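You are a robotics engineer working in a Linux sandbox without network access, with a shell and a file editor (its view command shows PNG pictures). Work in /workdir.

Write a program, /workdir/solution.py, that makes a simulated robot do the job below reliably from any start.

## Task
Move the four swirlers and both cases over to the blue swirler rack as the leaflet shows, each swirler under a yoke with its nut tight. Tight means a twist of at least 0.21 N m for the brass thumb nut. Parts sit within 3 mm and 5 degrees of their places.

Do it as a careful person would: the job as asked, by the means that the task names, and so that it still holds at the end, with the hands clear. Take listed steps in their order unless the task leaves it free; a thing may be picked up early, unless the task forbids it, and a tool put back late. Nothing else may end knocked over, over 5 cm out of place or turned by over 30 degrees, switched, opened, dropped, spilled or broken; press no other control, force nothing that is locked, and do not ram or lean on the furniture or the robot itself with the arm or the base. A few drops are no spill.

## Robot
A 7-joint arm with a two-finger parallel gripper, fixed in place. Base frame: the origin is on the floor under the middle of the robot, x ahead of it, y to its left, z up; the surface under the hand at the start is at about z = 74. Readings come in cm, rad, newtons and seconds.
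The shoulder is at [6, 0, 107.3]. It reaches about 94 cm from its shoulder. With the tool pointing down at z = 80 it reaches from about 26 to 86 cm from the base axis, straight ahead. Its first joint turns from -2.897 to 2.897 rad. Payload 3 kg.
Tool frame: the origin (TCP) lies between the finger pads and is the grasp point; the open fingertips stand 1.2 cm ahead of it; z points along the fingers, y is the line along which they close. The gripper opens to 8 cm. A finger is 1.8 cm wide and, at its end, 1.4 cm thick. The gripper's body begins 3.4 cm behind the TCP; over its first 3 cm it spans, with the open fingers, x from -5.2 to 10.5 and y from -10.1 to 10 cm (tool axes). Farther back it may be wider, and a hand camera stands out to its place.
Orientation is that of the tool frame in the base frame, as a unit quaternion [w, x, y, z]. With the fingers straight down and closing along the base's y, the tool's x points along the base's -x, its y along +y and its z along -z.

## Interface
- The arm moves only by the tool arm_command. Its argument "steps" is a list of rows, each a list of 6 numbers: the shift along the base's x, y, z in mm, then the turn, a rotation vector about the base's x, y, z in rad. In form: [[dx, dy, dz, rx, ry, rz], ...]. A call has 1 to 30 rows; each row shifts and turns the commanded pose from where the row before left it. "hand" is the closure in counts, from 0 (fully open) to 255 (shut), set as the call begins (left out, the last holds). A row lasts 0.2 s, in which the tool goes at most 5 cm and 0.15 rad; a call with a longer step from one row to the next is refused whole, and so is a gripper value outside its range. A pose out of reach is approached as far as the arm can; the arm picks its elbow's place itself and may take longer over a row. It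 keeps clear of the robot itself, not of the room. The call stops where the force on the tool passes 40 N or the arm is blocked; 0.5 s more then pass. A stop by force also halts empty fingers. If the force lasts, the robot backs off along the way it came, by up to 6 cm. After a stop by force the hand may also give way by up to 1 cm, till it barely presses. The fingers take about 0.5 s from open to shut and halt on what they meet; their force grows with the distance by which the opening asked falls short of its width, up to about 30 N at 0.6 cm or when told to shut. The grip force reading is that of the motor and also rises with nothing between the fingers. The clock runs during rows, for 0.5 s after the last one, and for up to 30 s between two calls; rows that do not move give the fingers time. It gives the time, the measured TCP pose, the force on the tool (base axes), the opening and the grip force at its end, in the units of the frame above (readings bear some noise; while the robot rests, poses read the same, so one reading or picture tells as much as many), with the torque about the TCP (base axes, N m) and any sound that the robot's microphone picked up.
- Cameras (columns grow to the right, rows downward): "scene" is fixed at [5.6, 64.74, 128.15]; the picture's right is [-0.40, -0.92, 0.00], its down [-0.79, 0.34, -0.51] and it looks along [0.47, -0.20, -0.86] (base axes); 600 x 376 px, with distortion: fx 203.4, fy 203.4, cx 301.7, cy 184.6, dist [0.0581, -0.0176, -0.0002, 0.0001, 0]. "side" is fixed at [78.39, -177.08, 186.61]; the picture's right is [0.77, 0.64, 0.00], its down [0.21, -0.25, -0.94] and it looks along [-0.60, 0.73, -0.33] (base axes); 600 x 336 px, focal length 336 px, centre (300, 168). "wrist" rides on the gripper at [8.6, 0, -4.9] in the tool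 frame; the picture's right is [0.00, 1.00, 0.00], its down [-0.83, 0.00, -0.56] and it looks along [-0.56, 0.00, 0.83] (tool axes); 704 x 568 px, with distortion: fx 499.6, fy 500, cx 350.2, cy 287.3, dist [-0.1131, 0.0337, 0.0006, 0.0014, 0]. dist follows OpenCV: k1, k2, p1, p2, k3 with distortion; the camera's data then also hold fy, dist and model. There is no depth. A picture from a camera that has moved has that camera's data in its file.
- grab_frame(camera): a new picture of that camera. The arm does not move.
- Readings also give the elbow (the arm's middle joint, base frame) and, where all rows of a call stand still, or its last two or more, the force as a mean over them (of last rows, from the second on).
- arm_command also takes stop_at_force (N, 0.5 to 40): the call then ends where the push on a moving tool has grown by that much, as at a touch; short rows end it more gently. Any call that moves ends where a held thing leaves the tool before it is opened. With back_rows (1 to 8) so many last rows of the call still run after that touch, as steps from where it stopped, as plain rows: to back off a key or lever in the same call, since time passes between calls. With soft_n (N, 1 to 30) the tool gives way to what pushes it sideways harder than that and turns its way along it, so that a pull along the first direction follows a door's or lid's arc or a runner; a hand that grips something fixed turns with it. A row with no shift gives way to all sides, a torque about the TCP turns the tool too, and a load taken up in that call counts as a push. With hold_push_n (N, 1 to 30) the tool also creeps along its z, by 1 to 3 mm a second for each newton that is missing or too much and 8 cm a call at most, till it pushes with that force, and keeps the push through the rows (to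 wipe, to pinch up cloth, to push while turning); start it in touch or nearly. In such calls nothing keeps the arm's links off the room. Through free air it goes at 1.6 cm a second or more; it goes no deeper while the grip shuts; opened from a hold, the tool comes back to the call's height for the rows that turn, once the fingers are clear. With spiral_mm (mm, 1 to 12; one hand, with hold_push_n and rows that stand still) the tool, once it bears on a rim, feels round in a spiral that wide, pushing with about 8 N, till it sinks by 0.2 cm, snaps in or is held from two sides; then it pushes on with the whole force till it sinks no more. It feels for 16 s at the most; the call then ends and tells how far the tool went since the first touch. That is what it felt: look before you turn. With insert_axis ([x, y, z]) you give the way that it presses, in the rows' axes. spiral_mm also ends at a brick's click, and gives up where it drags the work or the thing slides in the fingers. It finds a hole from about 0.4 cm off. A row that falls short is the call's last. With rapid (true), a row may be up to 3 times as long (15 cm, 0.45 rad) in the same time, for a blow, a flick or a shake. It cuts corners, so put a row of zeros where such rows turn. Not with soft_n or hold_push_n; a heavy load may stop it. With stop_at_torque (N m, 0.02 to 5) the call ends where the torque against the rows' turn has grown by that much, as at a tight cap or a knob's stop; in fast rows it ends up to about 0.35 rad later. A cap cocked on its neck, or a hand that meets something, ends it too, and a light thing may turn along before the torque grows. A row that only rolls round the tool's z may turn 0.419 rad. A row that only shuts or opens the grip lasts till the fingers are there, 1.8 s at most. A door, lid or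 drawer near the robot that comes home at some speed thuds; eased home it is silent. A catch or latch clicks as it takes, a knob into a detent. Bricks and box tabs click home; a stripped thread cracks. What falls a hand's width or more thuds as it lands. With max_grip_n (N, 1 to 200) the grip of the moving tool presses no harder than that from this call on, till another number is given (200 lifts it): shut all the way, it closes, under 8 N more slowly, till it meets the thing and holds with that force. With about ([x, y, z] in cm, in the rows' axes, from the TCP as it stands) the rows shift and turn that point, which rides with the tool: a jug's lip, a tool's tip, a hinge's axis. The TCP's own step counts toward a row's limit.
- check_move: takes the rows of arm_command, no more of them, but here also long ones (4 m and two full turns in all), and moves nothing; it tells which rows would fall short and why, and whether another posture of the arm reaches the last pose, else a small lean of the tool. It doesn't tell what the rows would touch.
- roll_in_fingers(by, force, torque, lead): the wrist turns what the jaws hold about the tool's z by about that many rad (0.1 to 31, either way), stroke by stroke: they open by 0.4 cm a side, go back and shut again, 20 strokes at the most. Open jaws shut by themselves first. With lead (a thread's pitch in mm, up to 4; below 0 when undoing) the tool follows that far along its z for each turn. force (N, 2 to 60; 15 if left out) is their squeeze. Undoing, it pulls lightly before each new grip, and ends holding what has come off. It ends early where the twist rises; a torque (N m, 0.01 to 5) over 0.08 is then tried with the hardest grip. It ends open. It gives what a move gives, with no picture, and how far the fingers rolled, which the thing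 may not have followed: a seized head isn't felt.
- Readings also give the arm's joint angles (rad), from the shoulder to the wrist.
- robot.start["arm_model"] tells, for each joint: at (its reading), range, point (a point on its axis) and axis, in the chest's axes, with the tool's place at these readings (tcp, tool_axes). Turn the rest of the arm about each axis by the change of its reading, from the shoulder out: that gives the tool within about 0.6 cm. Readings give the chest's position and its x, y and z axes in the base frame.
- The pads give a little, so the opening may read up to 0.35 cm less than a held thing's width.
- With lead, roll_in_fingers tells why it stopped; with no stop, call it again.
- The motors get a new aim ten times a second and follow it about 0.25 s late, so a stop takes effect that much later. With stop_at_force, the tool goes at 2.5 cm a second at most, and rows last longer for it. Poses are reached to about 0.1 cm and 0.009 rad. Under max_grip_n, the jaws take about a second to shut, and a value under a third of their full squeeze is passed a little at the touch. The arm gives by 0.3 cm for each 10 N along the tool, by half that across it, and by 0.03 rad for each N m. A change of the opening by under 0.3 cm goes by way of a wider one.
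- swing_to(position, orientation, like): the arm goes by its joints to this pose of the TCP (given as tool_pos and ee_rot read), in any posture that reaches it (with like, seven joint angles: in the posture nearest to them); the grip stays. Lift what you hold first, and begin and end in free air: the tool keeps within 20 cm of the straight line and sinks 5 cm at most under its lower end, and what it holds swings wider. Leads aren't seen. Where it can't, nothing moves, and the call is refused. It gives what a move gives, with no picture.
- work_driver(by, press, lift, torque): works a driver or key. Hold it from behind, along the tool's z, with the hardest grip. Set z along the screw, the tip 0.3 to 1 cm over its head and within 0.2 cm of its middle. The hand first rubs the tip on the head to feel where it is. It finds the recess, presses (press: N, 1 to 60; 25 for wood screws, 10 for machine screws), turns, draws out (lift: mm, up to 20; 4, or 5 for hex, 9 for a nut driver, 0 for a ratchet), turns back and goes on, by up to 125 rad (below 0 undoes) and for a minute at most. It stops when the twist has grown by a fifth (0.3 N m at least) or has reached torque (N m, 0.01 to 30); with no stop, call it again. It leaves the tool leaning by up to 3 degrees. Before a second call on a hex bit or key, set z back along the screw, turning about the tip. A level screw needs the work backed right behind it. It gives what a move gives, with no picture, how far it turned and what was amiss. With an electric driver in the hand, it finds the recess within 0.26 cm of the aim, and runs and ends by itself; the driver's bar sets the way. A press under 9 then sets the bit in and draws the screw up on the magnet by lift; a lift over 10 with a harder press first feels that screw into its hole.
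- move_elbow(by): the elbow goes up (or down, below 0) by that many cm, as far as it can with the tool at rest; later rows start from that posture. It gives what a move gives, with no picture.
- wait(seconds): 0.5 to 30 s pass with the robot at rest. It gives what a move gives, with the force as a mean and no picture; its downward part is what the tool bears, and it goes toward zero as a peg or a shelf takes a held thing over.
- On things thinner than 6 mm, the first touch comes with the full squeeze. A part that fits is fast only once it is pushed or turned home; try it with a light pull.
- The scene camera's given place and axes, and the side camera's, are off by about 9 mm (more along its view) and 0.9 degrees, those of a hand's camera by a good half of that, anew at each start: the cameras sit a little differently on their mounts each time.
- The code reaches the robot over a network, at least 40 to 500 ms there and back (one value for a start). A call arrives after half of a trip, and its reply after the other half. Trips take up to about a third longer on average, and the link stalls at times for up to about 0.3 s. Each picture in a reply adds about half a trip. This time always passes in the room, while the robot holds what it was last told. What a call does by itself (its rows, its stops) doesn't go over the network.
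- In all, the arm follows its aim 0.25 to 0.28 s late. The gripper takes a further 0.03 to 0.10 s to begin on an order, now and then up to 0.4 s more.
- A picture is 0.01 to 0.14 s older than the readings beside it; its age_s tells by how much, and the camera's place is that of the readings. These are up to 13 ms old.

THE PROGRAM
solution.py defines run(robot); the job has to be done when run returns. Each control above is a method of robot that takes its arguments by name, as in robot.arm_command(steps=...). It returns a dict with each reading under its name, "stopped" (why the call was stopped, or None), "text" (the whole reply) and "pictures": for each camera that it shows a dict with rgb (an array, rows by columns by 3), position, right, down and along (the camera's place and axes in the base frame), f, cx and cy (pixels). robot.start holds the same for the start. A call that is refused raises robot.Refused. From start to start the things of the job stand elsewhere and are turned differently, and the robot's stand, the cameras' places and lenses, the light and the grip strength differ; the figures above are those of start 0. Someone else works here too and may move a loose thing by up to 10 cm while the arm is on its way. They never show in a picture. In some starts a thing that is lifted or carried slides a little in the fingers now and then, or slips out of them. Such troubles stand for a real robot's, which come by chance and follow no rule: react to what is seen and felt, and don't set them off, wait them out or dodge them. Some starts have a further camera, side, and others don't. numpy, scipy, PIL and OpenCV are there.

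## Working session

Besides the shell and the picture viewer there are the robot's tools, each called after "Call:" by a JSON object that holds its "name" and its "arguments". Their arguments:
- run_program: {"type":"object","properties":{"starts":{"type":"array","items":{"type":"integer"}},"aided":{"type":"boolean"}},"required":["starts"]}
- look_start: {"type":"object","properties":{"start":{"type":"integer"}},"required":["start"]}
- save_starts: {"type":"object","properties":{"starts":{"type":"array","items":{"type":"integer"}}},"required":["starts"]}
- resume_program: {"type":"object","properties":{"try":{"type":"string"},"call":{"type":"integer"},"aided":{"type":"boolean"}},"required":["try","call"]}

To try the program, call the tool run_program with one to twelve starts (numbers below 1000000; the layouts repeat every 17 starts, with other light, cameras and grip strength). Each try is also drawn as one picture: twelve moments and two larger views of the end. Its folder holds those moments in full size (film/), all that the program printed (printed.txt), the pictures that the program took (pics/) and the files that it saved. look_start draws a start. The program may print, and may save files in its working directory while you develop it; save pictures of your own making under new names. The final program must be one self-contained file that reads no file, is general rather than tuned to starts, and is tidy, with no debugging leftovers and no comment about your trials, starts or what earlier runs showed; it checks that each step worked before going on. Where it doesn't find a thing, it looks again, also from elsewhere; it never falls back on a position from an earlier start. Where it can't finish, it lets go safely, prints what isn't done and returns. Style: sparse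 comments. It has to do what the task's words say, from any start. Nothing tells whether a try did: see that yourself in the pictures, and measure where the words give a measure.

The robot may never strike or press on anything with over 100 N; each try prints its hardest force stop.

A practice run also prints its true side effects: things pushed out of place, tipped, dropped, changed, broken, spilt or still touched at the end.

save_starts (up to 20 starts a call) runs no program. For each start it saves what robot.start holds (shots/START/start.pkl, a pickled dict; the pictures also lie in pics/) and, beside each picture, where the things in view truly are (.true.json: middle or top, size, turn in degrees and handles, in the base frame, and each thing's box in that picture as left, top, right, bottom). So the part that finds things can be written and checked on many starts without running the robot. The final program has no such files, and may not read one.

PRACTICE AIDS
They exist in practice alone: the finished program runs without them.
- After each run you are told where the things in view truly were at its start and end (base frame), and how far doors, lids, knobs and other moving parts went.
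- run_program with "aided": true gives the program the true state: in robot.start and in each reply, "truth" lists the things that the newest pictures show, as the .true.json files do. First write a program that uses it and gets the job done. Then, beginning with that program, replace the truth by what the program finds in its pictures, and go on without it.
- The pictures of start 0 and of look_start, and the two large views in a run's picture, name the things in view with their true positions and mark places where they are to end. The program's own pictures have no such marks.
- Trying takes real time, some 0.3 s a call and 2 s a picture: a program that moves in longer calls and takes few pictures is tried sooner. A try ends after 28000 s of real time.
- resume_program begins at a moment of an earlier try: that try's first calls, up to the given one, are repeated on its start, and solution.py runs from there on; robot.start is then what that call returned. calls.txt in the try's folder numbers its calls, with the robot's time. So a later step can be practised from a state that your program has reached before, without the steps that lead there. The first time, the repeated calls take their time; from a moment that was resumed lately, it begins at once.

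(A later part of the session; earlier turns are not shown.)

Call:
{"name": "run_program", "arguments": {"starts": [16], "aided": true}}

```text
start 16: the program ran to its end; ended at 40 s after 39 calls; force stops 0; side effects: none; picture: runs/003_start16/film.png
truly, at the start (base frame, cm): small swirler middle [41.7, 36.4, 77.1], turned -114.0 degrees; neck yoke middle [74.4, 48.2, 74.5], turned 147.0 degrees; small swirler middle [47.1, 44.5, 77.1], turned -137.0 degrees; neck yoke middle [42.1, 15.8, 74.5], turned -2.0 degrees; small swirler middle [55.1, 38.2, 77.1], turned -81.0 degrees; neck yoke middle [41.6, 1.8, 74.5], turned 2.0 degrees; small swirler middle [38.1, 45.8, 77.1], turned 107.0 degrees; neck yoke middle [41.1, -16.0, 74.5], turned -2.0 degrees; pin case middle [51.4, -28.2, 75.9], turned 157.0 degrees; target case middle [60.0, -25.4, 75.9], turned -76.0 degrees; brass thumb nut middle [53.2, -17.6, 74.8], turned 71.0 degrees; brass thumb nut middle [63.8, -16.7, 74.8], turned -8.0 degrees; brass thumb nut middle [71.6, -21.2, 74.8], turned 156.0 degrees; brass thumb nut middle [35.5, -5.0, 74.8], turned 84.0 degrees; blue swirler rack middle [54.8, 9.8, 77.4], turned -90.0 degrees; leaflet middle [74.7, 9.8, 91.3], turned -90.0 degrees
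truly, at the end (base frame, cm): small swirler middle [41.7, 36.4, 77.1], turned -114.0 degrees; neck yoke middle [74.4, 48.2, 74.5], turned 147.0 degrees; small swirler middle [47.1, 44.5, 77.1], turned -137.0 degrees; neck yoke middle [43.3, 22.9, 74.5], turned -3.0 degrees; small swirler middle [55.1, 38.2, 77.1], turned -81.0 degrees; neck yoke middle [41.6, 1.8, 74.5], turned 2.0 degrees; small swirler middle [38.1, 45.8, 77.1], turned 107.0 degrees; neck yoke middle [41.1, -16.0, 74.5], turned -2.0 degrees; pin case middle [51.4, -28.2, 75.9], turned 157.0 degrees; target case middle [60.0, -25.4, 75.9], turned -76.0 degrees; brass thumb nut middle [53.2, -17.6, 74.8], turned 71.0 degrees; brass thumb nut middle [63.8, -16.7, 74.8], turned -8.0 degrees; brass thumb nut middle [71.6, -21.2, 74.8], turned 156.0 degrees; brass thumb nut middle [35.5, -5.0, 74.8], turned 84.0 degrees; grey t-shirt middle [43.1, -50.7, 75.1], its own corners (two of the hem, then the upper outer ends) [[44.7, -69.5, 74.2], [69.5, -59.2, 74.2], [57.6, -36.7, 74.1], [21.5, -59.1, 74.1]], the middle of its top edge [28.4, -35.8, 74.9], 45% lying open; blue swirler rack middle [54.8, 9.8, 77.4], turned -90.0 degrees
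sition: [0.02, -0.01, 107.3]
chest axes: [[1.0, 0.0, 0.0], [0.0, 1.0, 0.0001], [0.0, -0.0001, 1.0]] [] ['stopped', 'text', 't', 'tool_pos', 'ee_rot', 'contact_force', 'moment', 'opening', 'gripper_force', 'joint angles', 'elbow', "joints allow a turn about the tool's z of", 'chest position', 'chest axes', 'truth', 'pictures']
['stopped', 'text', 'taken', 'truth', 'pictures'] taken
0.6385440826416016 [41.7 36.4 92. ] t: 34.2
tool_pos: [41.85, 36.63, 91.8]
ee_rot: [0.001, -0.002, 1.0, 0.0]
contact_force: [0.2, -0.2, 0.8]
moment: [-0.01, -0.01, 0.01]
opening: 8.01
gripper_force: 0.1
joint angles: [0.55, 0.131, 0.244, 2.347, -0.054, 0.667, 0.833]
elbow: [15.41, 7.99, 137.67]
joints allow a turn about the tool's z of: [1.222, -4.538]
chest position: [0.03, 0.0, 107.3]
chest axes: [[1.0, 0.0, 0.0], [0.0, 1.0, 0.0], [0.0, 0.0, 1.0]] [] ['stopped', 'text', 't', 'tool_pos', 'ee_rot', 'contact_force', 'moment', 'opening', 'gripper_force', 'joint angles', 'elbow', "joints allow a turn about the tool's z of", 'chest position', 'chest axes', 'truth', 'pictures']
2.825338363647461 [ 51. -28.  90.] t: 38.3
tool_pos: [51.02, -28.12, 90.04]
ee_rot: [0.001, -0.001, 1.0, 0.0]
contact_force: [0.4, 0.7, 0.6]
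moment: [0.01, 0.01, -0.01]
opening: 8.01
gripper_force: 0.1
joint angles: [-0.166, 0.227, -0.389, 2.288, 0.143, 0.648, -0.663]
elbow: [19.76, -5.46, 136.4]
joints allow a turn about the tool's z of: [3.316, -3.142]
chest position: [0.02, 0.0, 107.3]
chest axes: [[1.0, -0.0001, 0.0], [0.0001, 1.0, 0.0], [0.0, 0.0, 1.0]] [] ['stopped', 'text', 't', 'tool_pos', 'ee_rot', 'contact_force', 'moment', 'opening', 'gripper_force', 'joint angles', 'elbow', "joints allow a turn about the tool's z of", 'chest position', 'chest axes', 'truth', 'pictures']
0.9967529773712158 [ 51. -28.  84.] t: 39.3
tool_pos: [50.91, -28.16, 83.91]
ee_rot: [0.001, -0.002, 1.0, 0.0]
contact_force: [-0.7, -0.1, 0.2]
moment: [-0.01, 0.02, -0.01]
opening: 8.01
gripper_force: 0.1
joint angles: [-0.206, 0.367, -0.333, 2.29, 0.241, 0.515, -0.733]
elbow: [23.41, -6.28, 133.97]
joints allow a turn about the tool's z of: [3.316, -3.84]
chest position: [0.02, 0.0, 107.3]
chest axes: [[1.0, 0.0, 0.0], [0.0, 1.0, 0.0], [0.0, 0.0, 1.0]] [] ['stopped', 'text', 't', 'tool_pos', 'ee_rot', 'contact_force', 'moment', 'opening', 'gripper_force', 'joint angles', 'elbow', "joints allow a turn about the tool's z of", 'chest position', 'chest axes', 'truth', 'pictures']
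['stopped', 'text', 'taken', 'truth', 'pictures'] taken
```

```bash
cd /workdir; ls runs/003_start16 runs/003_start16/pics; head -c 2500 runs/003_start16/printed.txt; cat runs/003_start16/calls.txt | cut -c1-200 | head -20; grep -A1 "^[0-9].* t:" runs/003_start16/printed.txt | grep -v '^--' | paste - -
cat > tmp/mont.py <<'EOF'
import sys, cv2, numpy as np
def mont(ims,out,cols=2,scale=1,rot=False,labels=None):
    o=[]
    for i,im in enumerate(ims):
        if isinstance(im,str): im=cv2.imread(im)
        if rot: im=im[::-1,::-1].copy()
        if scale!=1: im=cv2.resize(im,None,fx=scale,fy=scale,interpolation=cv2.INTER_AREA if scale<1 else cv2.INTER_CUBIC)
        im=np.ascontiguousarray(im)
        if im.ndim==2: im=cv2.cvtColor(im,cv2.COLOR_GRAY2BGR)
        if labels: cv2.putText(im,str(labels[i]),(4,16),0,0.5,(0,0,255),1)
        o.append(im)
    h=max(x.shape[0] for x in o); w=max(x.shape[1] for x in o)
    o=[cv2.copyMakeBorder(x,0,h-x.shape[0],0,w-x.shape[1],0) for x in o]
    while len(o)%cols: o.append(np.zeros_like(o[0]))
    cv2.imwrite(out,np.vstack([np.hstack(o[i:i+cols]) for i in range(0,len(o),cols)]))
EOF
python3 -c "
import sys,glob; sys.path.insert(0,'tmp')
from mont import *
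f=sorted(glob.glob('runs/003_start16/pics/*wrist.png')); print(f)
"
```

```text
runs/003_start16:
calls.txt
case.pkl
film
film.png
leaf0.pkl
leaf1.pkl
leaf2.pkl
leaf3.pkl
leaf4.pkl
leaf5.pkl
leaf6.pkl
nut.pkl
pics
printed.txt
rack-3.pkl
rack10.pkl
rack22.pkl
racktop-3.pkl
racktop10.pkl
racktop22.pkl
solution.py
sw.pkl
yoke.pkl

runs/003_start16/pics:
000_scene.json
000_scene.png
000_side.json
000_side.png
000_wrist.json
000_wrist.png
002_wrist.json
002_wrist.png
004_wrist.json
004_wrist.png
007_wrist.json
007_wrist.png
009_wrist.json
009_wrist.png
011_wrist.json
011_wrist.png
014_wrist.json
014_wrist.png
016_wrist.json
016_wrist.png
018_wrist.json
018_wrist.png
020_wrist.json
020_wrist.png
023_wrist.json
023_wrist.png
025_wrist.json
025_wrist.png
027_wrist.json
027_wrist.png
029_wrist.json
029_wrist.png
033_wrist.json
033_wrist.png
036_wrist.json
036_wrist.png
040_wrist.json
040_wrist.png
045_wrist.json
045_wrist.png
1.1758432388305664 [ 73.93380459  24.8        104.13099485] t: 3.4
tool_pos: [74.15, 25.0, 104.33]
ee_rot: [0.175, -0.002, 0.985, 0.0]
contact_force: [0.3, 0.8, -1.2]
moment: [-0.02, -0.03, 0.02]
opening: 8.01
gripper_force: 0.0
joint angles: [0.243, 0.415, 0.147, 1.677, -0.271, 0.74, 0.536]
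elbow: [25.23, 6.05, 132.76]
joints allow a turn about the tool's z of: [2.094, -4.538]
chest position: [0.02, 0.0, 107.3]
chest axes: [[1.0, 0.0, 0.0], [0.0, 1.0, 0.0], [0.0, 0.0, 1.0]] [] ['stopped', 'text', 't', 'tool_pos', 'ee_rot', 'contact_force', 'moment', 'opening', 'gripper_force', 'joint angles', 'elbow', "joints allow a turn about the tool's z of", 'chest position', 'chest axes', 'truth', 'pictures']
['stopped', 'text', 'taken', 'truth', 'pictures'] taken
0.5595097541809082 [ 73.93380459  14.8        104.13099485] t: 4.8
tool_pos: [73.96, 14.74, 104.34]
ee_rot: [0.175, -0.003, 0.985, 0.001]
contact_force: [-0.2, 0.4, -1.2]
moment: [-0.02, 0.01, 0.0]
opening: 8.01
gripper_force: 0.1
joint angles: [0.099, 0.316, 0.134, 1.831, -0.185, 0.66, 0.34]
elbow: [23.53, 2.7, 134.86]
joints allow a turn about the tool's z of: [1.92, -4.363]
chest position: [0.02, 0.0, 107.3]
chest axes: [[1.0, 0.0, 0.0], [0.0, 1.0, 0.0], [0.0, 0.0, 1.0]] [] ['stopped', 'text', 't', 'tool_pos', 'ee_rot', 'contact_force', 'moment', 'opening', 'gripper_force', 'joint angles', 'elbow', "joints allow a turn about the tool's z of", 'chest position', 'chest axes', 'truth', 'pictures']
['stopped', 'text', 'taken', 'truth', 'pictures'] taken
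0.9017772674560547 [ 73.93380459   4.8        104.13099485] t: 6.9
tool_pos: [73.8, 4.94, 104.03]
ee_rot: [0.175, -0.003, 0.985, 0.001]
contact_force: [-0.2, -0.2, -0.3]
moment: [0.01, -0.01, 0.01]
opening: 8.01
gripper_force: 0.0
joint angles: [-0.031, 0.271, 0.113, 1.908, -0.094, 0.616, 0.136]
elbow: [22.24, 0.24, 135.68]
joints allow a turn about the tool's z of: [2.094, -4.363]
chest position: [0.02, 0.0, 107.3]
chest axes: [[1.0, 0.0, 0.0], [0.0, 1.0, 0.0], [0.0, 0.0, 1.0]] [] ['stopped', 'text', 't', 'tool_pos', 'ee_rot', 'contact_force', 'moment', 'opening', 'gripper_force', 'joint angles', 'elbow', "joints allow a turn about the tool's z of", 'chest position', 'chest axes', 'truth', 'pictures']
['stopped', 'text', 'taken', 'truth', 'pictures'] taken
0.7576370239257812 [ 73.93380459  -5.2        104.13099485] t: 9.0
tool_pos: [73.85, -5.1, 103.98]
ee_rot: [0.175, -0.002, 0.985, 0.0]
contact_force: [0.1, 0.2, 0.0]
moment: [0.01, 0.0, 0.03]
opening: 8.011 3.4 s arm_command
2 3.5 s grab_frame
3 4.8 s arm_command
4 4.8 s grab_frame
5 6.9 s arm_command
6 7.0 s grab_frame
7 9.0 s arm_command
8 9.1 s grab_frame
9 10.6 s arm_command
10 10.6 s grab_frame
11 12.1 s arm_command
12 12.2 s grab_frame
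13 13.7 s arm_command
14 13.8 s grab_frame
15 15.4 s arm_command
16 15.6 s grab_frame
17 17.0 s arm_command
18 17.1 s grab_frame
19 18.6 s arm_command
20 18.6 s grab_frame
1.1758432388305664 [ 73.93380459  24.8        104.13099485] t: 3.4	tool_pos: [74.15, 25.0, 104.33]
0.5595097541809082 [ 73.93380459  14.8        104.13099485] t: 4.8	tool_pos: [73.96, 14.74, 104.34]
0.9017772674560547 [ 73.93380459   4.8        104.13099485] t: 6.9	tool_pos: [73.8, 4.94, 104.03]
0.7576370239257812 [ 73.93380459  -5.2        104.13099485] t: 9.0	tool_pos: [73.85, -5.1, 103.98]
0.6673750877380371 [66.85380459 -4.2        94.41099485] t: 10.6	tool_pos: [66.66, -4.11, 94.66]
0.6497342586517334 [66.85380459  9.8        94.41099485] t: 12.1	tool_pos: [67.02, 9.66, 94.65]
0.950763463973999 [66.85380459 23.8        94.41099485] t: 13.7	tool_pos: [66.8, 23.52, 94.68]
0.833853006362915 [52. 22. 90.] t: 15.4	tool_pos: [51.76, 22.02, 89.91]
0.9089004993438721 [52. 10. 90.] t: 17.0	tool_pos: [52.06, 10.28, 89.94]
0.8200738430023193 [52. -3. 90.] t: 18.6	tool_pos: [52.34, -2.88, 89.73]
1.0186858177185059 [59.57054347 -3.         88.32751967] t: 20.3	tool_pos: [59.61, -2.85, 88.36]
0.7436118125915527 [59.57054347 10.         88.32751967] t: 21.9	tool_pos: [59.5, 10.05, 88.33]
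0.6604859828948975 [59.57054347 22.         88.32751967] t: 23.3	tool_pos: [59.34, 22.15, 88.33]
0.8445854187011719 [42.1 15.8 90. ] t: 25.1	tool_pos: [42.09, 16.03, 89.87]
1.4490501880645752 [42.1 15.8 82. ] t: 26.1	tool_pos: [42.04, 16.12, 81.88]
1.1566612720489502 [35.5 -5.  84. ] t: 28.0	tool_pos: [35.59, -4.87, 83.91]
0.5836849212646484 [36.5 -5.  80. ] t: 29.0	tool_pos: [36.45, -4.79, 79.76]
1.7553074359893799 [41.7 36.4 92. ] t: 32.0	tool_pos: [41.64, 36.96, 92.25]
0.8845226764678955 [41.7 36.4 85. ] t: 33.0	tool_pos: [41.86, 36.95, 85.25]
0.6385440826416016 [41.7 36.4 92. ] t: 34.2	tool_pos: [41.85, 36.63, 91.8]
2.825338363647461 [ 51. -28.  90.] t: 38.3	tool_pos: [51.02, -28.12, 90.04]
0.9967529773712158 [ 51. -28.  84.] t: 39.3	tool_pos: [50.91, -28.16, 83.91]
['runs/003_start16/pics/000_wrist.png', 'runs/003_start16/pics/002_wrist.png', 'runs/003_start16/pics/004_wrist.png', 'runs/003_start16/pics/007_wrist.png', 'runs/003_start16/pics/009_wrist.png', 'runs/003_start16/pics/011_wrist.png', 'runs/003_start16/pics/014_wrist.png', 'runs/003_start16/pics/016_wrist.png', 'runs/003_start16/pics/018_wrist.png', 'runs/003_start16/pics/020_wrist.png', 'runs/003_start16/pics/023_wrist.png', 'runs/003_start16/pics/025_wrist.png', 'runs/003_start16/pics/027_wrist.png', 'runs/003_start16/pics/029_wrist.png', 'runs/003_start16/pics/033_wrist.png', 'runs/003_start16/pics/036_wrist.png', 'runs/003_start16/pics/040_wrist.png', 'runs/003_start16/pics/045_wrist.png']
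```

```bash
cd /workdir; python3 -c "
import sys,glob; sys.path.insert(0,'tmp')
from mont import *
f=sorted(glob.glob('runs/003_start16/pics/*wrist.png'))
mont(f[1:5],'tmp/a.png',rot=True,scale=1.3)
mont(f[5:8],'tmp/b.png',rot=True,scale=1.3)
mont(f[8:14],'tmp/c.png',rot=True,cols=3,scale=0.95)
mont(f[14:18],'tmp/d.png',rot=True)
"
```

```text
(no output)
```

View /workdir/tmp/a.png

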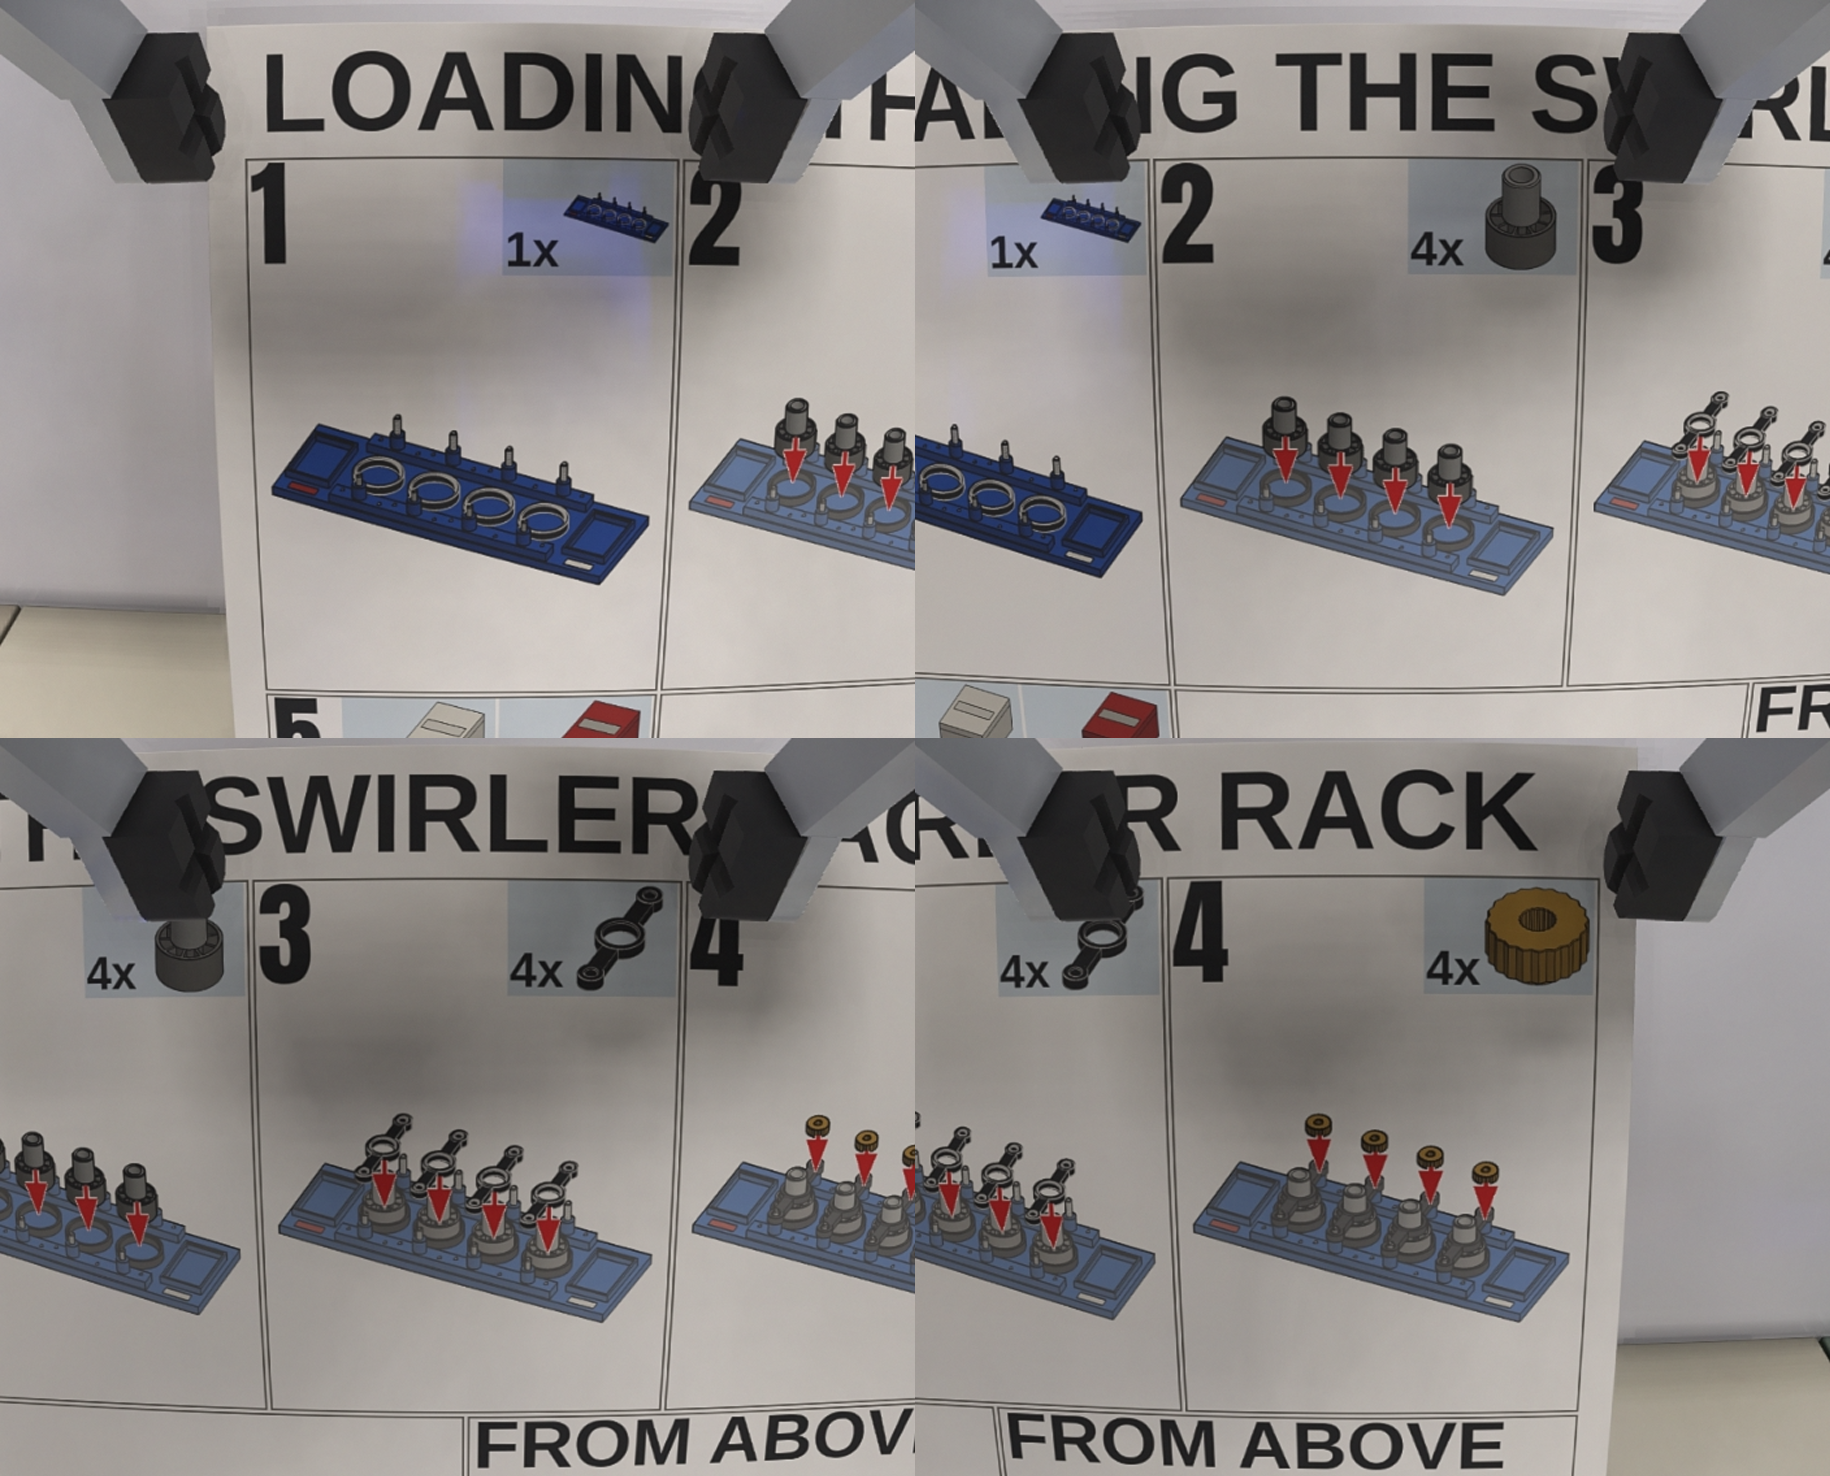

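View /workdir/tmp/b.png

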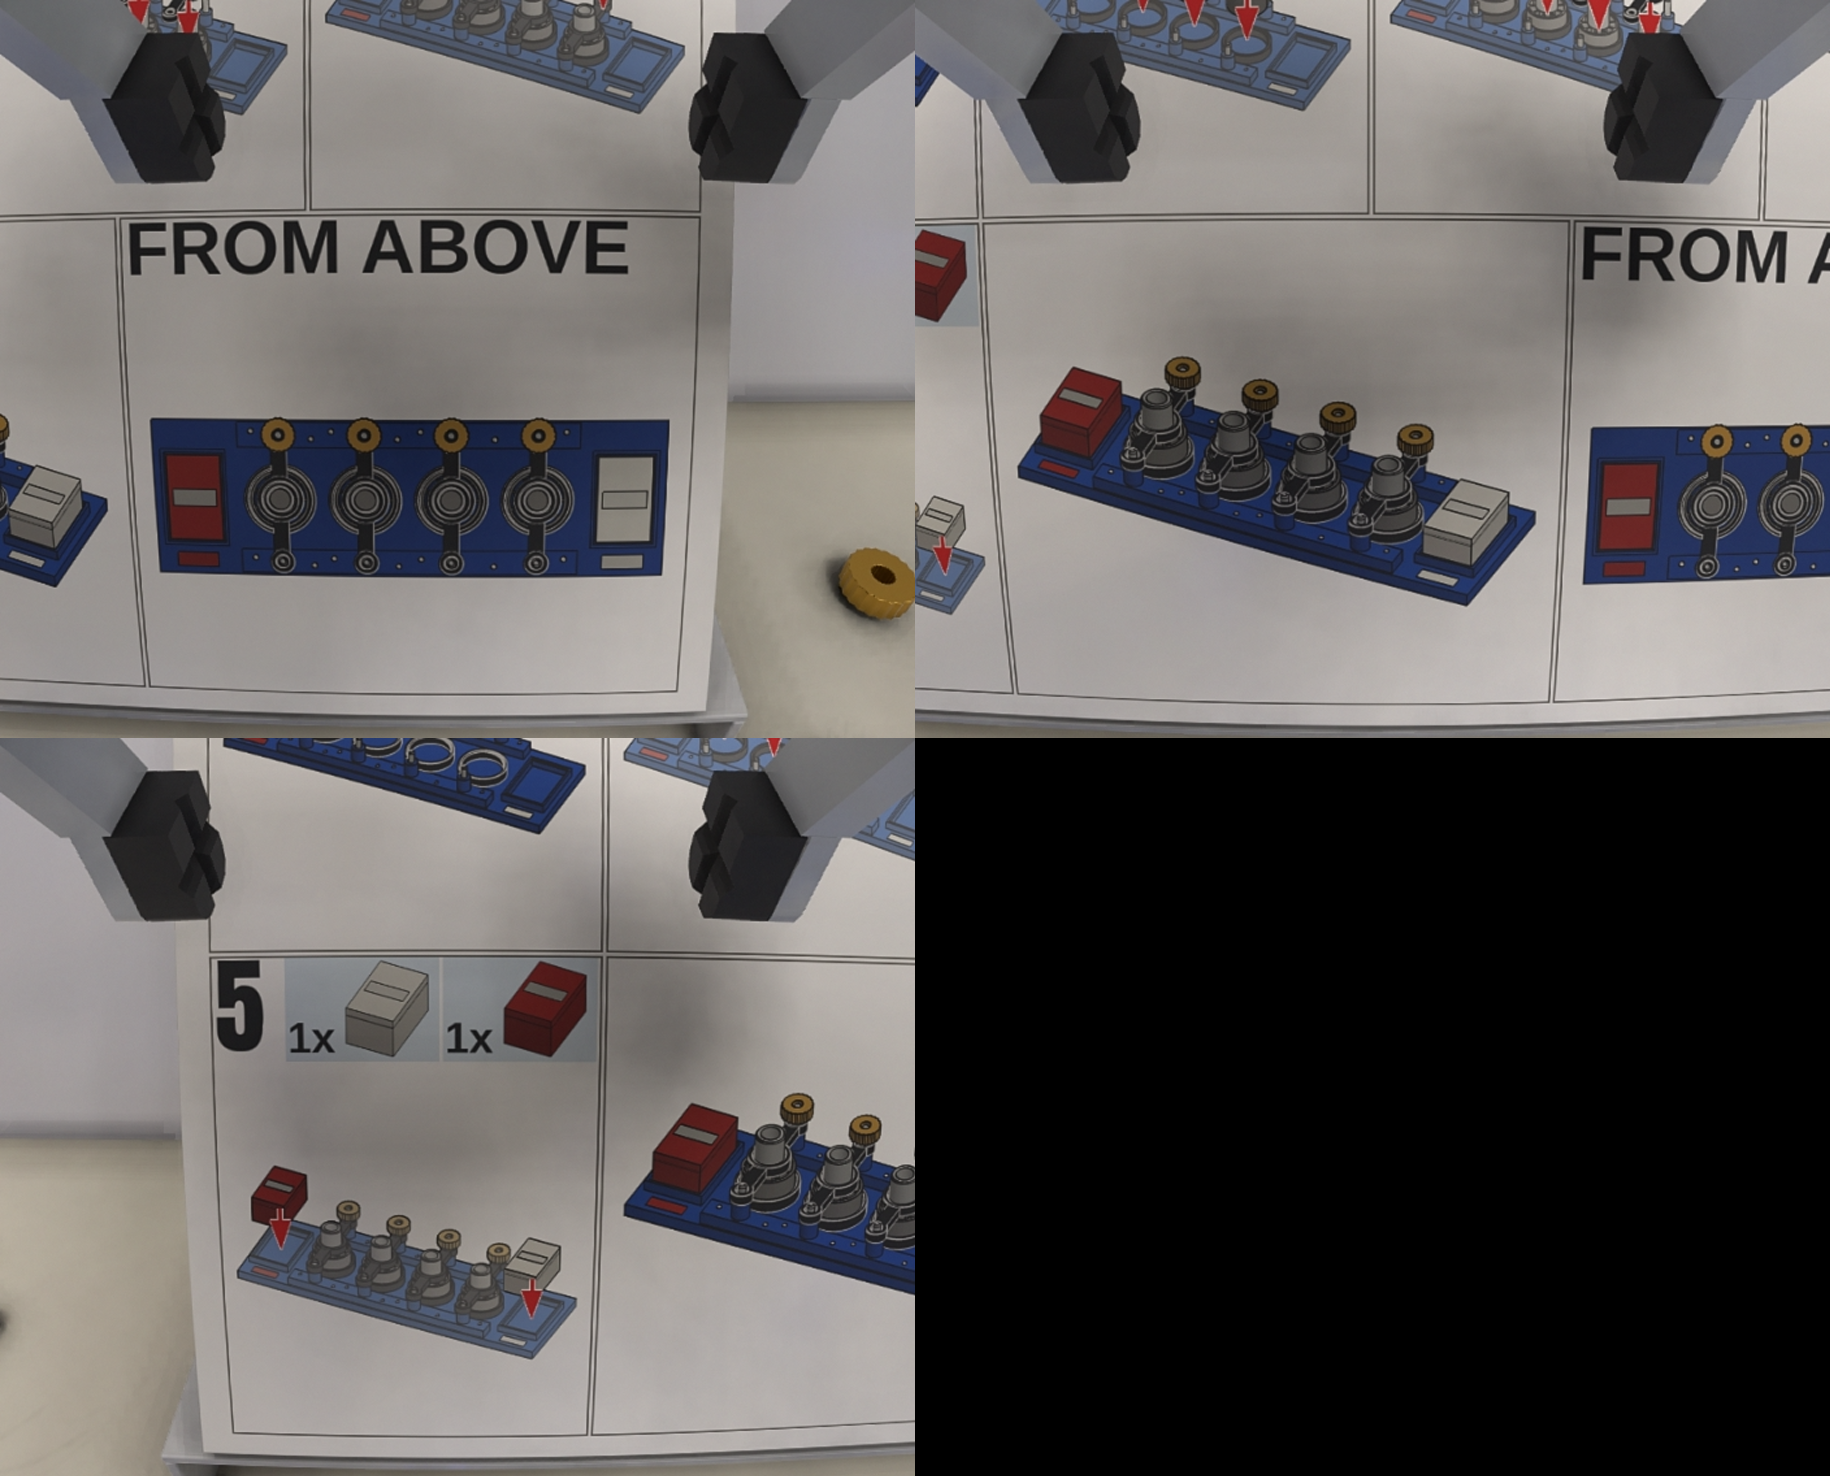

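View /workdir/tmp/c.png

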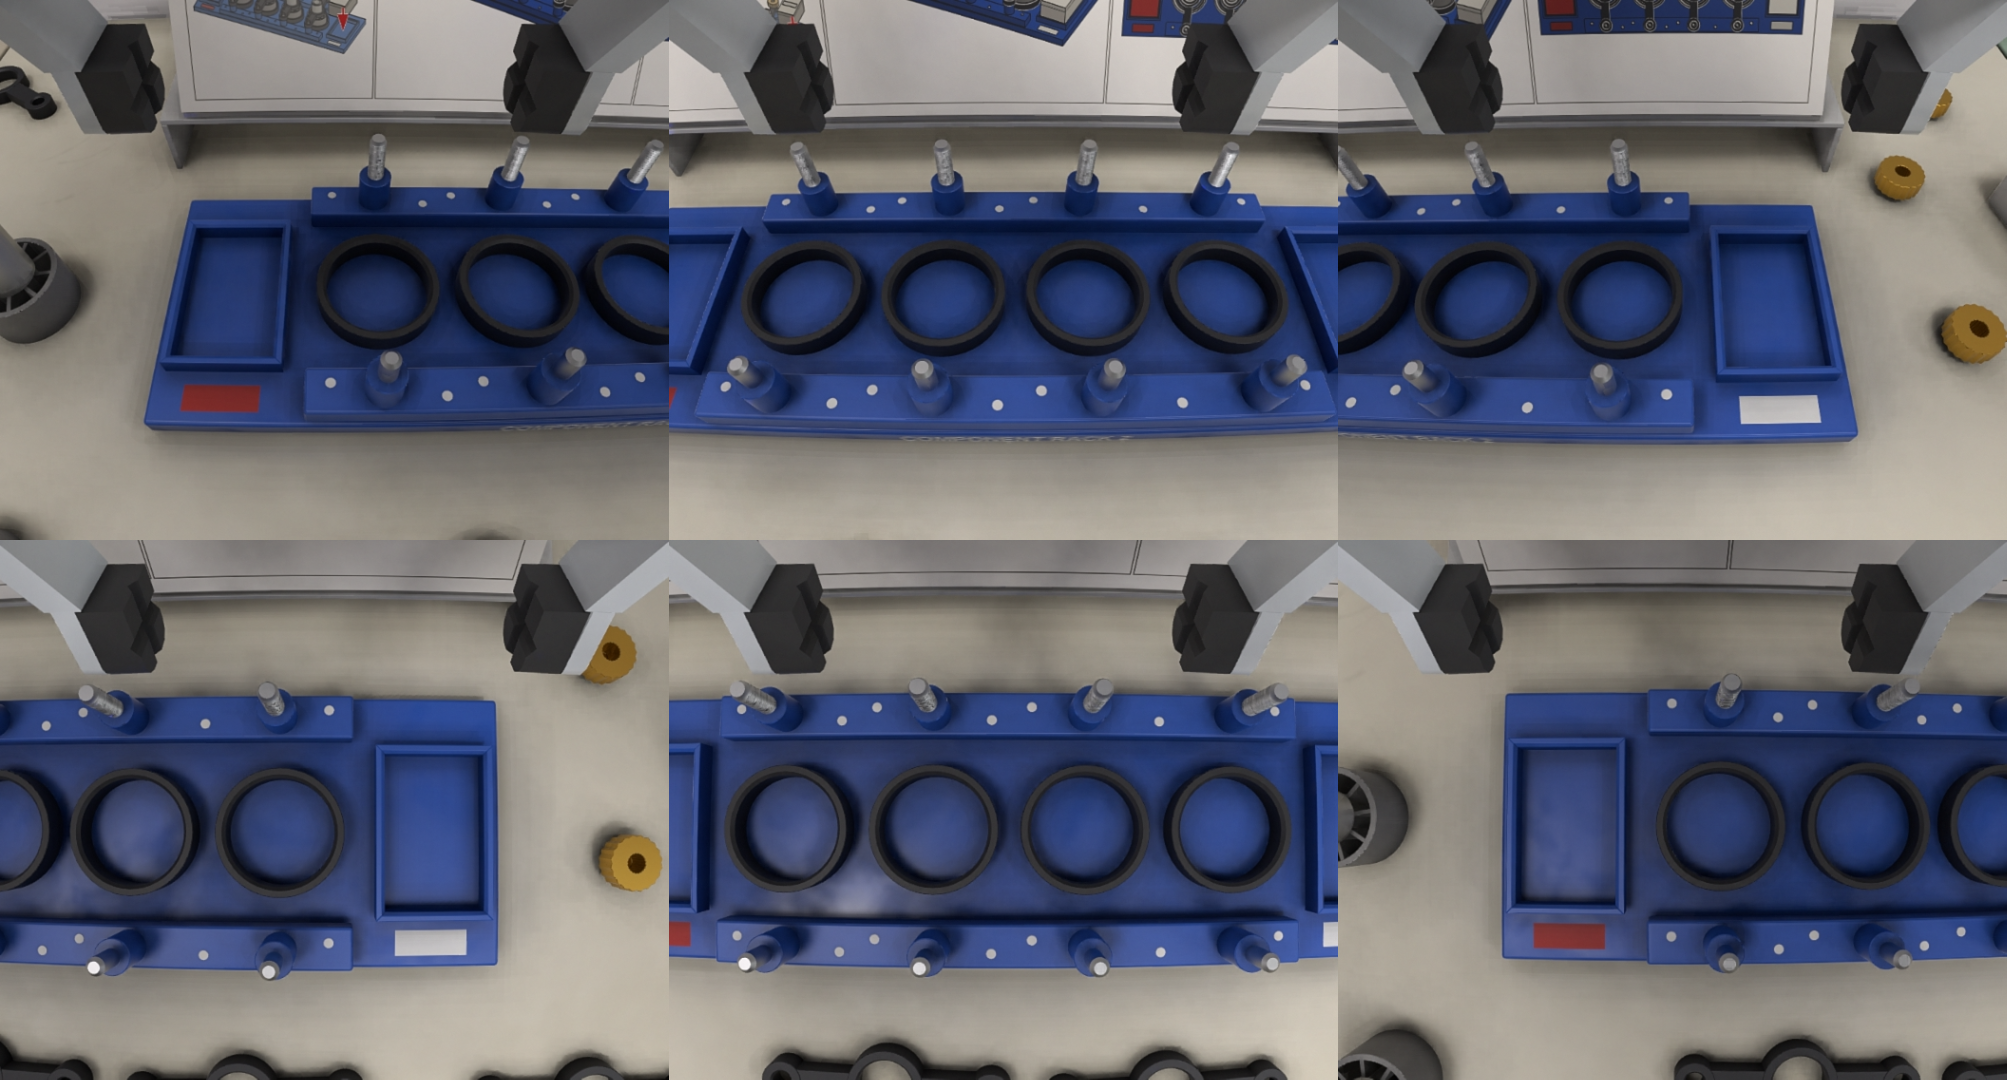

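View /workdir/tmp/d.png

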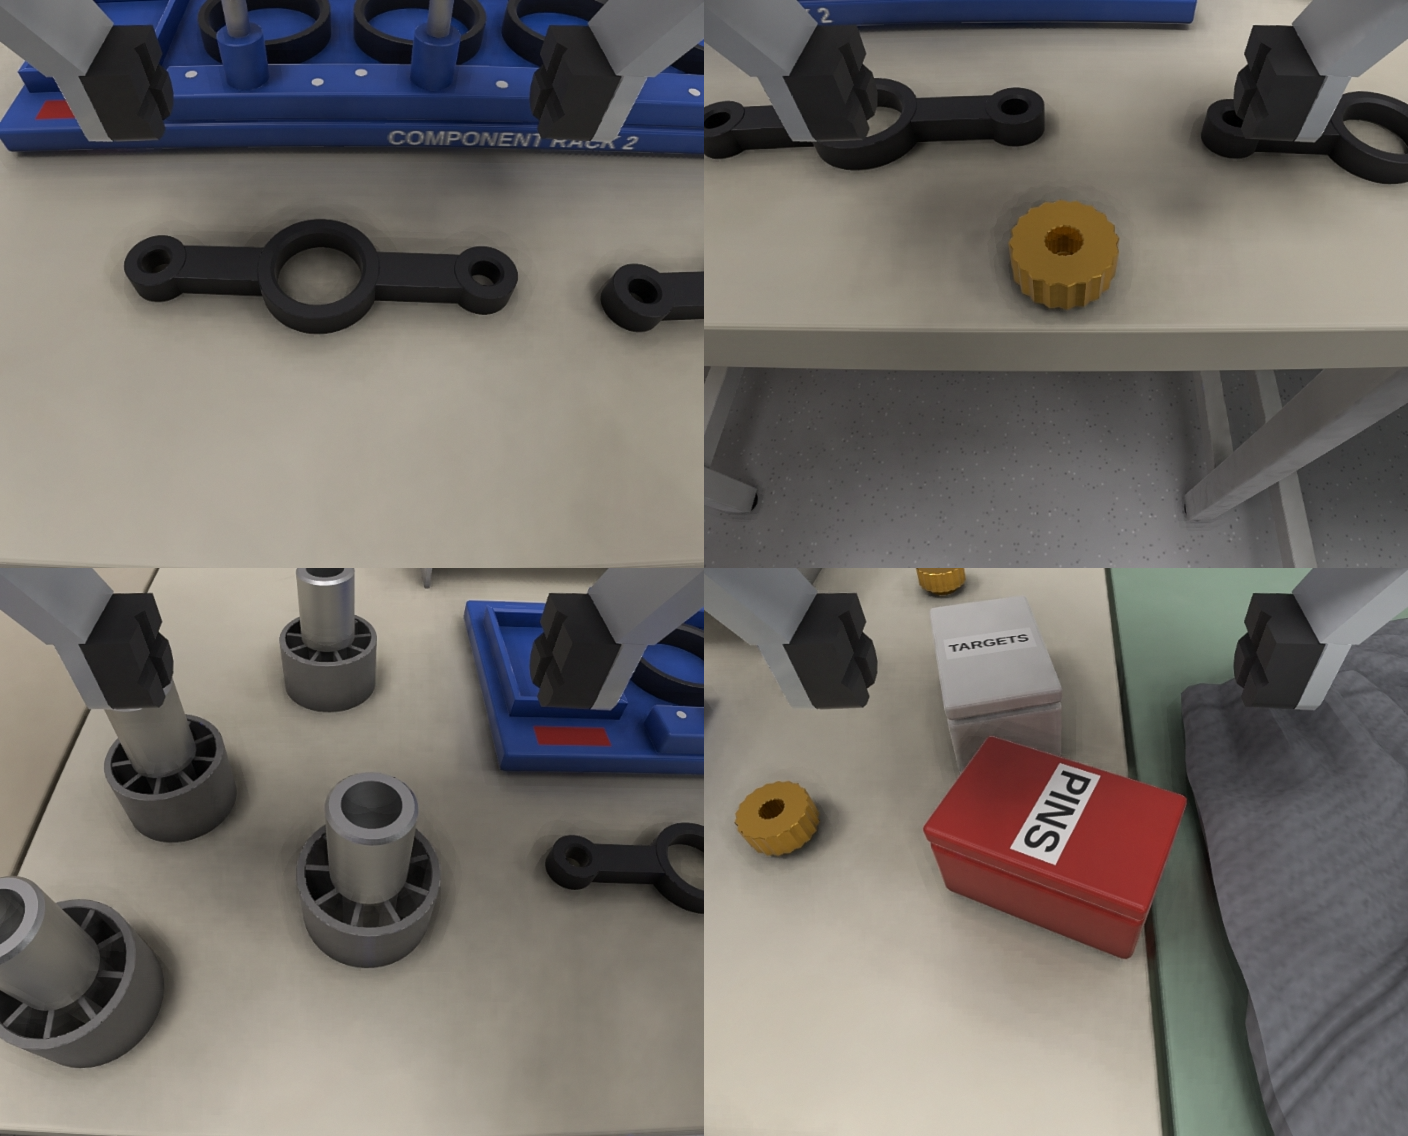

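```bash
cd /workdir; cat > tmp/geo.py <<'EOF'
import pickle, numpy as np, cv2, sys
from scipy.spatial.transform import Rotation as Rot
from scipy.optimize import least_squares
np.set_printoptions(precision=3,suppress=True,linewidth=160)
class Cam:
    def __init__(s,p,he=np.zeros(6)):
        s.p=p; s.rgb=p['rgb']
        R0=np.array([p['right'],p['down'],p['along']]).T
        u,_,vt=np.linalg.svd(R0); R0=u@vt
        s.R=R0@Rot.from_rotvec(he[3:6]).as_matrix(); s.t=np.array(p['position'])+R0@he[:3]
        e=he[6:] if len(he)>6 else np.zeros(5)
        s.K=np.array([[p['f']+e[0],0,p['cx']+e[2]],[0,p.get('fy',p['f'])+e[1],p['cy']+e[3]],[0,0,1]]); s.d=np.array(p.get('dist',np.zeros(5)),float).copy(); s.d[0]+=e[4]
    def proj(s,P):
        q=(np.atleast_2d(P)-s.t)@s.R
        x,y=q[:,0]/q[:,2],q[:,1]/q[:,2]; r=x*x+y*y; k1,k2,p1,p2,k3=s.d
        g=1+k1*r+k2*r*r+k3*r**3
        return np.c_[(x*g+2*p1*x*y+p2*(r+2*x*x))*s.K[0,0]+s.K[0,2],(y*g+p1*(r+2*y*y)+2*p2*x*y)*s.K[1,1]+s.K[1,2]]
    def back(s,uv,z):
        n=cv2.undistortPoints(np.array(uv,float).reshape(-1,1,2),s.K,s.d).reshape(-1,2)
        d=np.c_[n,np.ones(len(n))]@s.R.T
        return s.t+d*((z-s.t[2])/d[:,2])[:,None]
def dots(rgb):
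    f=rgb.astype(np.float32); r=f[...,0]
    th=cv2.morphologyEx(r,cv2.MORPH_TOPHAT,cv2.getStructuringElement(cv2.MORPH_ELLIPSE,(21,21)))
    n,lab,st,ce=cv2.connectedComponentsWithStats((th>45).astype(np.uint8))
    out=[]
    for i in range(1,n):
        x,y,w,h,a=st[i]
        if a<10 or a>250 or a<0.6*w*h or x<5 or y<5 or x+w>699 or y+h>563: continue
        sl=np.s_[y-4:y+h+4,x-4:x+w+4]
        m=(lab[sl]==i).astype(np.uint8); d2=cv2.dilate(m,np.ones((5,5))); d3=cv2.dilate(m,np.ones((9,9)))
        ring=f[sl][(d3>0)&(d2==0)]
        if np.mean(ring[:,2]>ring[:,0]*1.4)<0.97: continue
        wgt=np.clip(r[sl]-np.median(ring[:,0]),0,None)*d2
        yy,xx=np.mgrid[sl]
        out.append([(wgt*xx).sum()/wgt.sum(),(wgt*yy).sum()/wgt.sum()])
    return np.array(out)
EOF
cat > tmp/ba.py <<'EOF'
import sys; sys.path.insert(0,'tmp')
from geo import *
names=['rack22','rack10','rack-3','racktop-3','racktop10','racktop22','yoke']
ps=[pickle.load(open(f'runs/003_start16/{n}.pkl','rb'))['pictures']['wrist'] for n in names]
ps.append(pickle.load(open('shots/16/start.pkl','rb'))['pictures']['wrist'])
print({k:v for k,v in ps[0].items() if k!='rgb'})
pts=[];obs=[]
for i,p in enumerate(ps):
    d=dots(p['rgb']); W=Cam(p).back(d,76.0)
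    for uv,w in zip(d,W):
        if abs(abs(w[0]-54.8)-5.3)>1.5: continue
        j=[k for k,q in enumerate(pts) if np.linalg.norm(q-w)<0.8]
        if not j: pts.append(w); j=[len(pts)-1]
        obs.append((i,j[0],uv))
cnt=np.bincount([o[1] for o in obs]); keep=[k for k in range(len(pts)) if cnt[k]>=3]
obs=[(i,keep.index(j),uv) for i,j,uv in obs if j in keep]; pts=np.array(pts)[keep]
I=np.array([o[0] for o in obs]);J=np.array([o[1] for o in obs]);U=np.array([o[2] for o in obs])
def res(x,free):
    he=x[:6];P=x[6:6+pts.size].reshape(-1,3);r=np.zeros_like(U); E=x[6+pts.size:].reshape(-1,6)
    for i,p in enumerate(ps):
        m=I==i
        r[m]=Cam(p,he+E[i]*free).proj(P[J[m]])-U[m]
    return np.r_[r.ravel()/0.2,he[:3]/0.5,he[3:]/0.01,(E/[.05,.05,.05,.002,.002,.002]).ravel()]
for free in (0,1):
    s=least_squares(res,np.r_[np.zeros(6),pts.ravel(),np.zeros(6*len(ps))],loss='soft_l1',f_scale=3,args=(free,))
    r=s.fun[:U.size].reshape(-1,2)*.2
    print('he',s.x[:6],[ (np.sum(I==i),r[I==i].mean(0).round(2),r[I==i].std().round(2)) for i in range(len(ps))])
    P=s.x[6:6+pts.size].reshape(-1,3)
    L=np.c_[9.8-P[:,1],P[:,0]-54.8,P[:,2]-74]
    print(L[np.lexsort((L[:,0],L[:,1]>0))]); print(s.x[6+pts.size:].reshape(-1,6))
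EOF
python3 tmp/ba.py
```

```text
{'position': array([43.23, 22.02, 94.87]), 'right': array([-0.003,  1.   ,  0.002]), 'down': array([0.827, 0.001, 0.562]), 'along': array([ 0.562,  0.003, -0.827]), 'f': 499.6, 'cx': 350.2, 'cy': 287.3, 'fy': 500.0, 'dist': array([-0.113,  0.034,  0.001,  0.001,  0.   ]), 'model': 'radial', 'age_s': 0.037}
he [-0.848  0.297 -0.784  0.003 -0.001  0.003] [(np.int64(11), array([-0.32, -0.21]), np.float64(0.18)), (np.int64(15), array([-0.65, -0.17]), np.float64(1.31)), (np.int64(10), array([-0.55,  0.46]), np.float64(0.69)), (np.int64(8), array([ 0.11, -0.36]), np.float64(0.27)), (np.int64(14), array([ 1.07, -0.16]), np.float64(1.48)), (np.int64(10), array([0.23, 0.45]), np.float64(0.16)), (np.int64(4), array([-0.12,  0.25]), np.float64(0.25)), (np.int64(12), array([0.04, 0.  ]), np.float64(0.08))]
[[-11.625  -4.84    2.792]
 [ -6.818  -5.443   2.786]
 [ -5.218  -4.847   2.789]
 [ -0.011  -5.451   2.788]
 [  1.785  -4.851   2.796]
 [  7.587  -5.455   2.788]
 [ 13.191  -4.86    2.789]
 [-11.6     5.541   2.835]
 [ -6.796   4.95    2.817]
 [ -5.197   5.547   2.817]
 [ -2.847   4.292   2.844]
 [  0.003   4.948   2.81 ]
 [  1.799   5.537   2.821]
 [  3.725   4.398   2.693]
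 [  7.603   4.944   2.808]
 [ 13.201   5.546   2.793]]
[[0. 0. 0. 0. 0. 0.]
 [0. 0. 0. 0. 0. 0.]
 [0. 0. 0. 0. 0. 0.]
 [0. 0. 0. 0. 0. 0.]
 [0. 0. 0. 0. 0. 0.]
 [0. 0. 0. 0. 0. 0.]
 [0. 0. 0. 0. 0. 0.]
 [0. 0. 0. 0. 0. 0.]]
he [-0.006  0.282 -0.742  0.005 -0.     0.002] [(np.int64(11), array([0., 0.]), np.float64(0.09)), (np.int64(15), array([-0.47,  0.  ]), np.float64(1.39)), (np.int64(10), array([-0.1,  0. ]), np.float64(0.37)), (np.int64(8), array([ 0.01, -0.  ]), np.float64(0.15)), (np.int64(14), array([ 0.42, -0.05]), np.float64(1.25)), (np.int64(10), array([0., 0.]), np.float64(0.03)), (np.int64(4), array([-0.,  0.]), np.float64(0.02)), (np.int64(12), array([-0., -0.]), np.float64(0.03))]
[[-12.475  -4.878   2.746]
 [ -7.671  -5.481   2.741]
 [ -6.073  -4.883   2.742]
 [ -0.867  -5.483   2.739]
 [  0.931  -4.884   2.738]
 [  6.735  -5.491   2.737]
 [ 12.341  -4.896   2.731]
 [-12.471   5.527   2.734]
 [ -7.665   4.923   2.736]
 [ -6.066   5.521   2.734]
 [ -3.684   4.274   2.753]
 [ -0.86    4.924   2.728]
 [  0.942   5.524   2.723]
 [  2.85    4.365   2.626]
 [  6.748   4.917   2.723]
 [ 12.356   5.51    2.723]]
[[-0.02  -0.019 -0.015  0.     0.    -0.   ]
 [-0.015 -0.02  -0.007  0.     0.     0.   ]
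 [ 0.011  0.004  0.003  0.    -0.001  0.001]
 [-0.006 -0.009 -0.01  -0.    -0.     0.   ]
 [ 0.032 -0.004  0.01  -0.001 -0.    -0.   ]
 [ 0.005  0.026  0.001 -0.     0.001 -0.001]
 [-0.001  0.014  0.017 -0.    -0.    -0.   ]
 [-0.007  0.011 -0.007  0.    -0.     0.   ]]
```

Call:
{"name": "save_starts", "arguments": {"starts": [17,18,19,20,21,22,23,24,25,26,27,28,29,30,31,32,33]}}

```text
shots/17: start.pkl, pics/000_scene.true.json, pics/000_wrist.true.json, pics/000_side.true.json
shots/18: start.pkl, pics/000_scene.true.json, pics/000_wrist.true.json, pics/000_side.true.json
shots/19: start.pkl, pics/000_scene.true.json, pics/000_wrist.true.json, pics/000_side.true.json
shots/20: start.pkl, pics/000_scene.true.json, pics/000_wrist.true.json, pics/000_side.true.json
shots/21: start.pkl, pics/000_scene.true.json, pics/000_wrist.true.json, pics/000_side.true.json
shots/22: start.pkl, pics/000_scene.true.json, pics/000_wrist.true.json, pics/000_side.true.json
shots/23: start.pkl, pics/000_scene.true.json, pics/000_wrist.true.json, pics/000_side.true.json
shots/24: start.pkl, pics/000_scene.true.json, pics/000_wrist.true.json, pics/000_side.true.json
shots/25: start.pkl, pics/000_scene.true.json, pics/000_wrist.true.json, pics/000_side.true.json
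shots/26: start.pkl, pics/000_scene.true.json, pics/000_wrist.true.json, pics/000_side.true.json
shots/27: start.pkl, pics/000_scene.true.json, pics/000_wrist.true.json, pics/000_side.true.json
shots/28: start.pkl, pics/000_scene.true.json, pics/000_wrist.true.json, pics/000_side.true.json
shots/29: start.pkl, pics/000_scene.true.json, pics/000_wrist.true.json, pics/000_side.true.json
shots/30: start.pkl, pics/000_scene.true.json, pics/000_wrist.true.json, pics/000_side.true.json
shots/31: start.pkl, pics/000_scene.true.json, pics/000_wrist.true.json, pics/000_side.true.json
shots/32: start.pkl, pics/000_scene.true.json, pics/000_wrist.true.json, pics/000_side.true.json
shots/33: start.pkl, pics/000_scene.true.json, pics/000_wrist.true.json, pics/000_side.true.json
```

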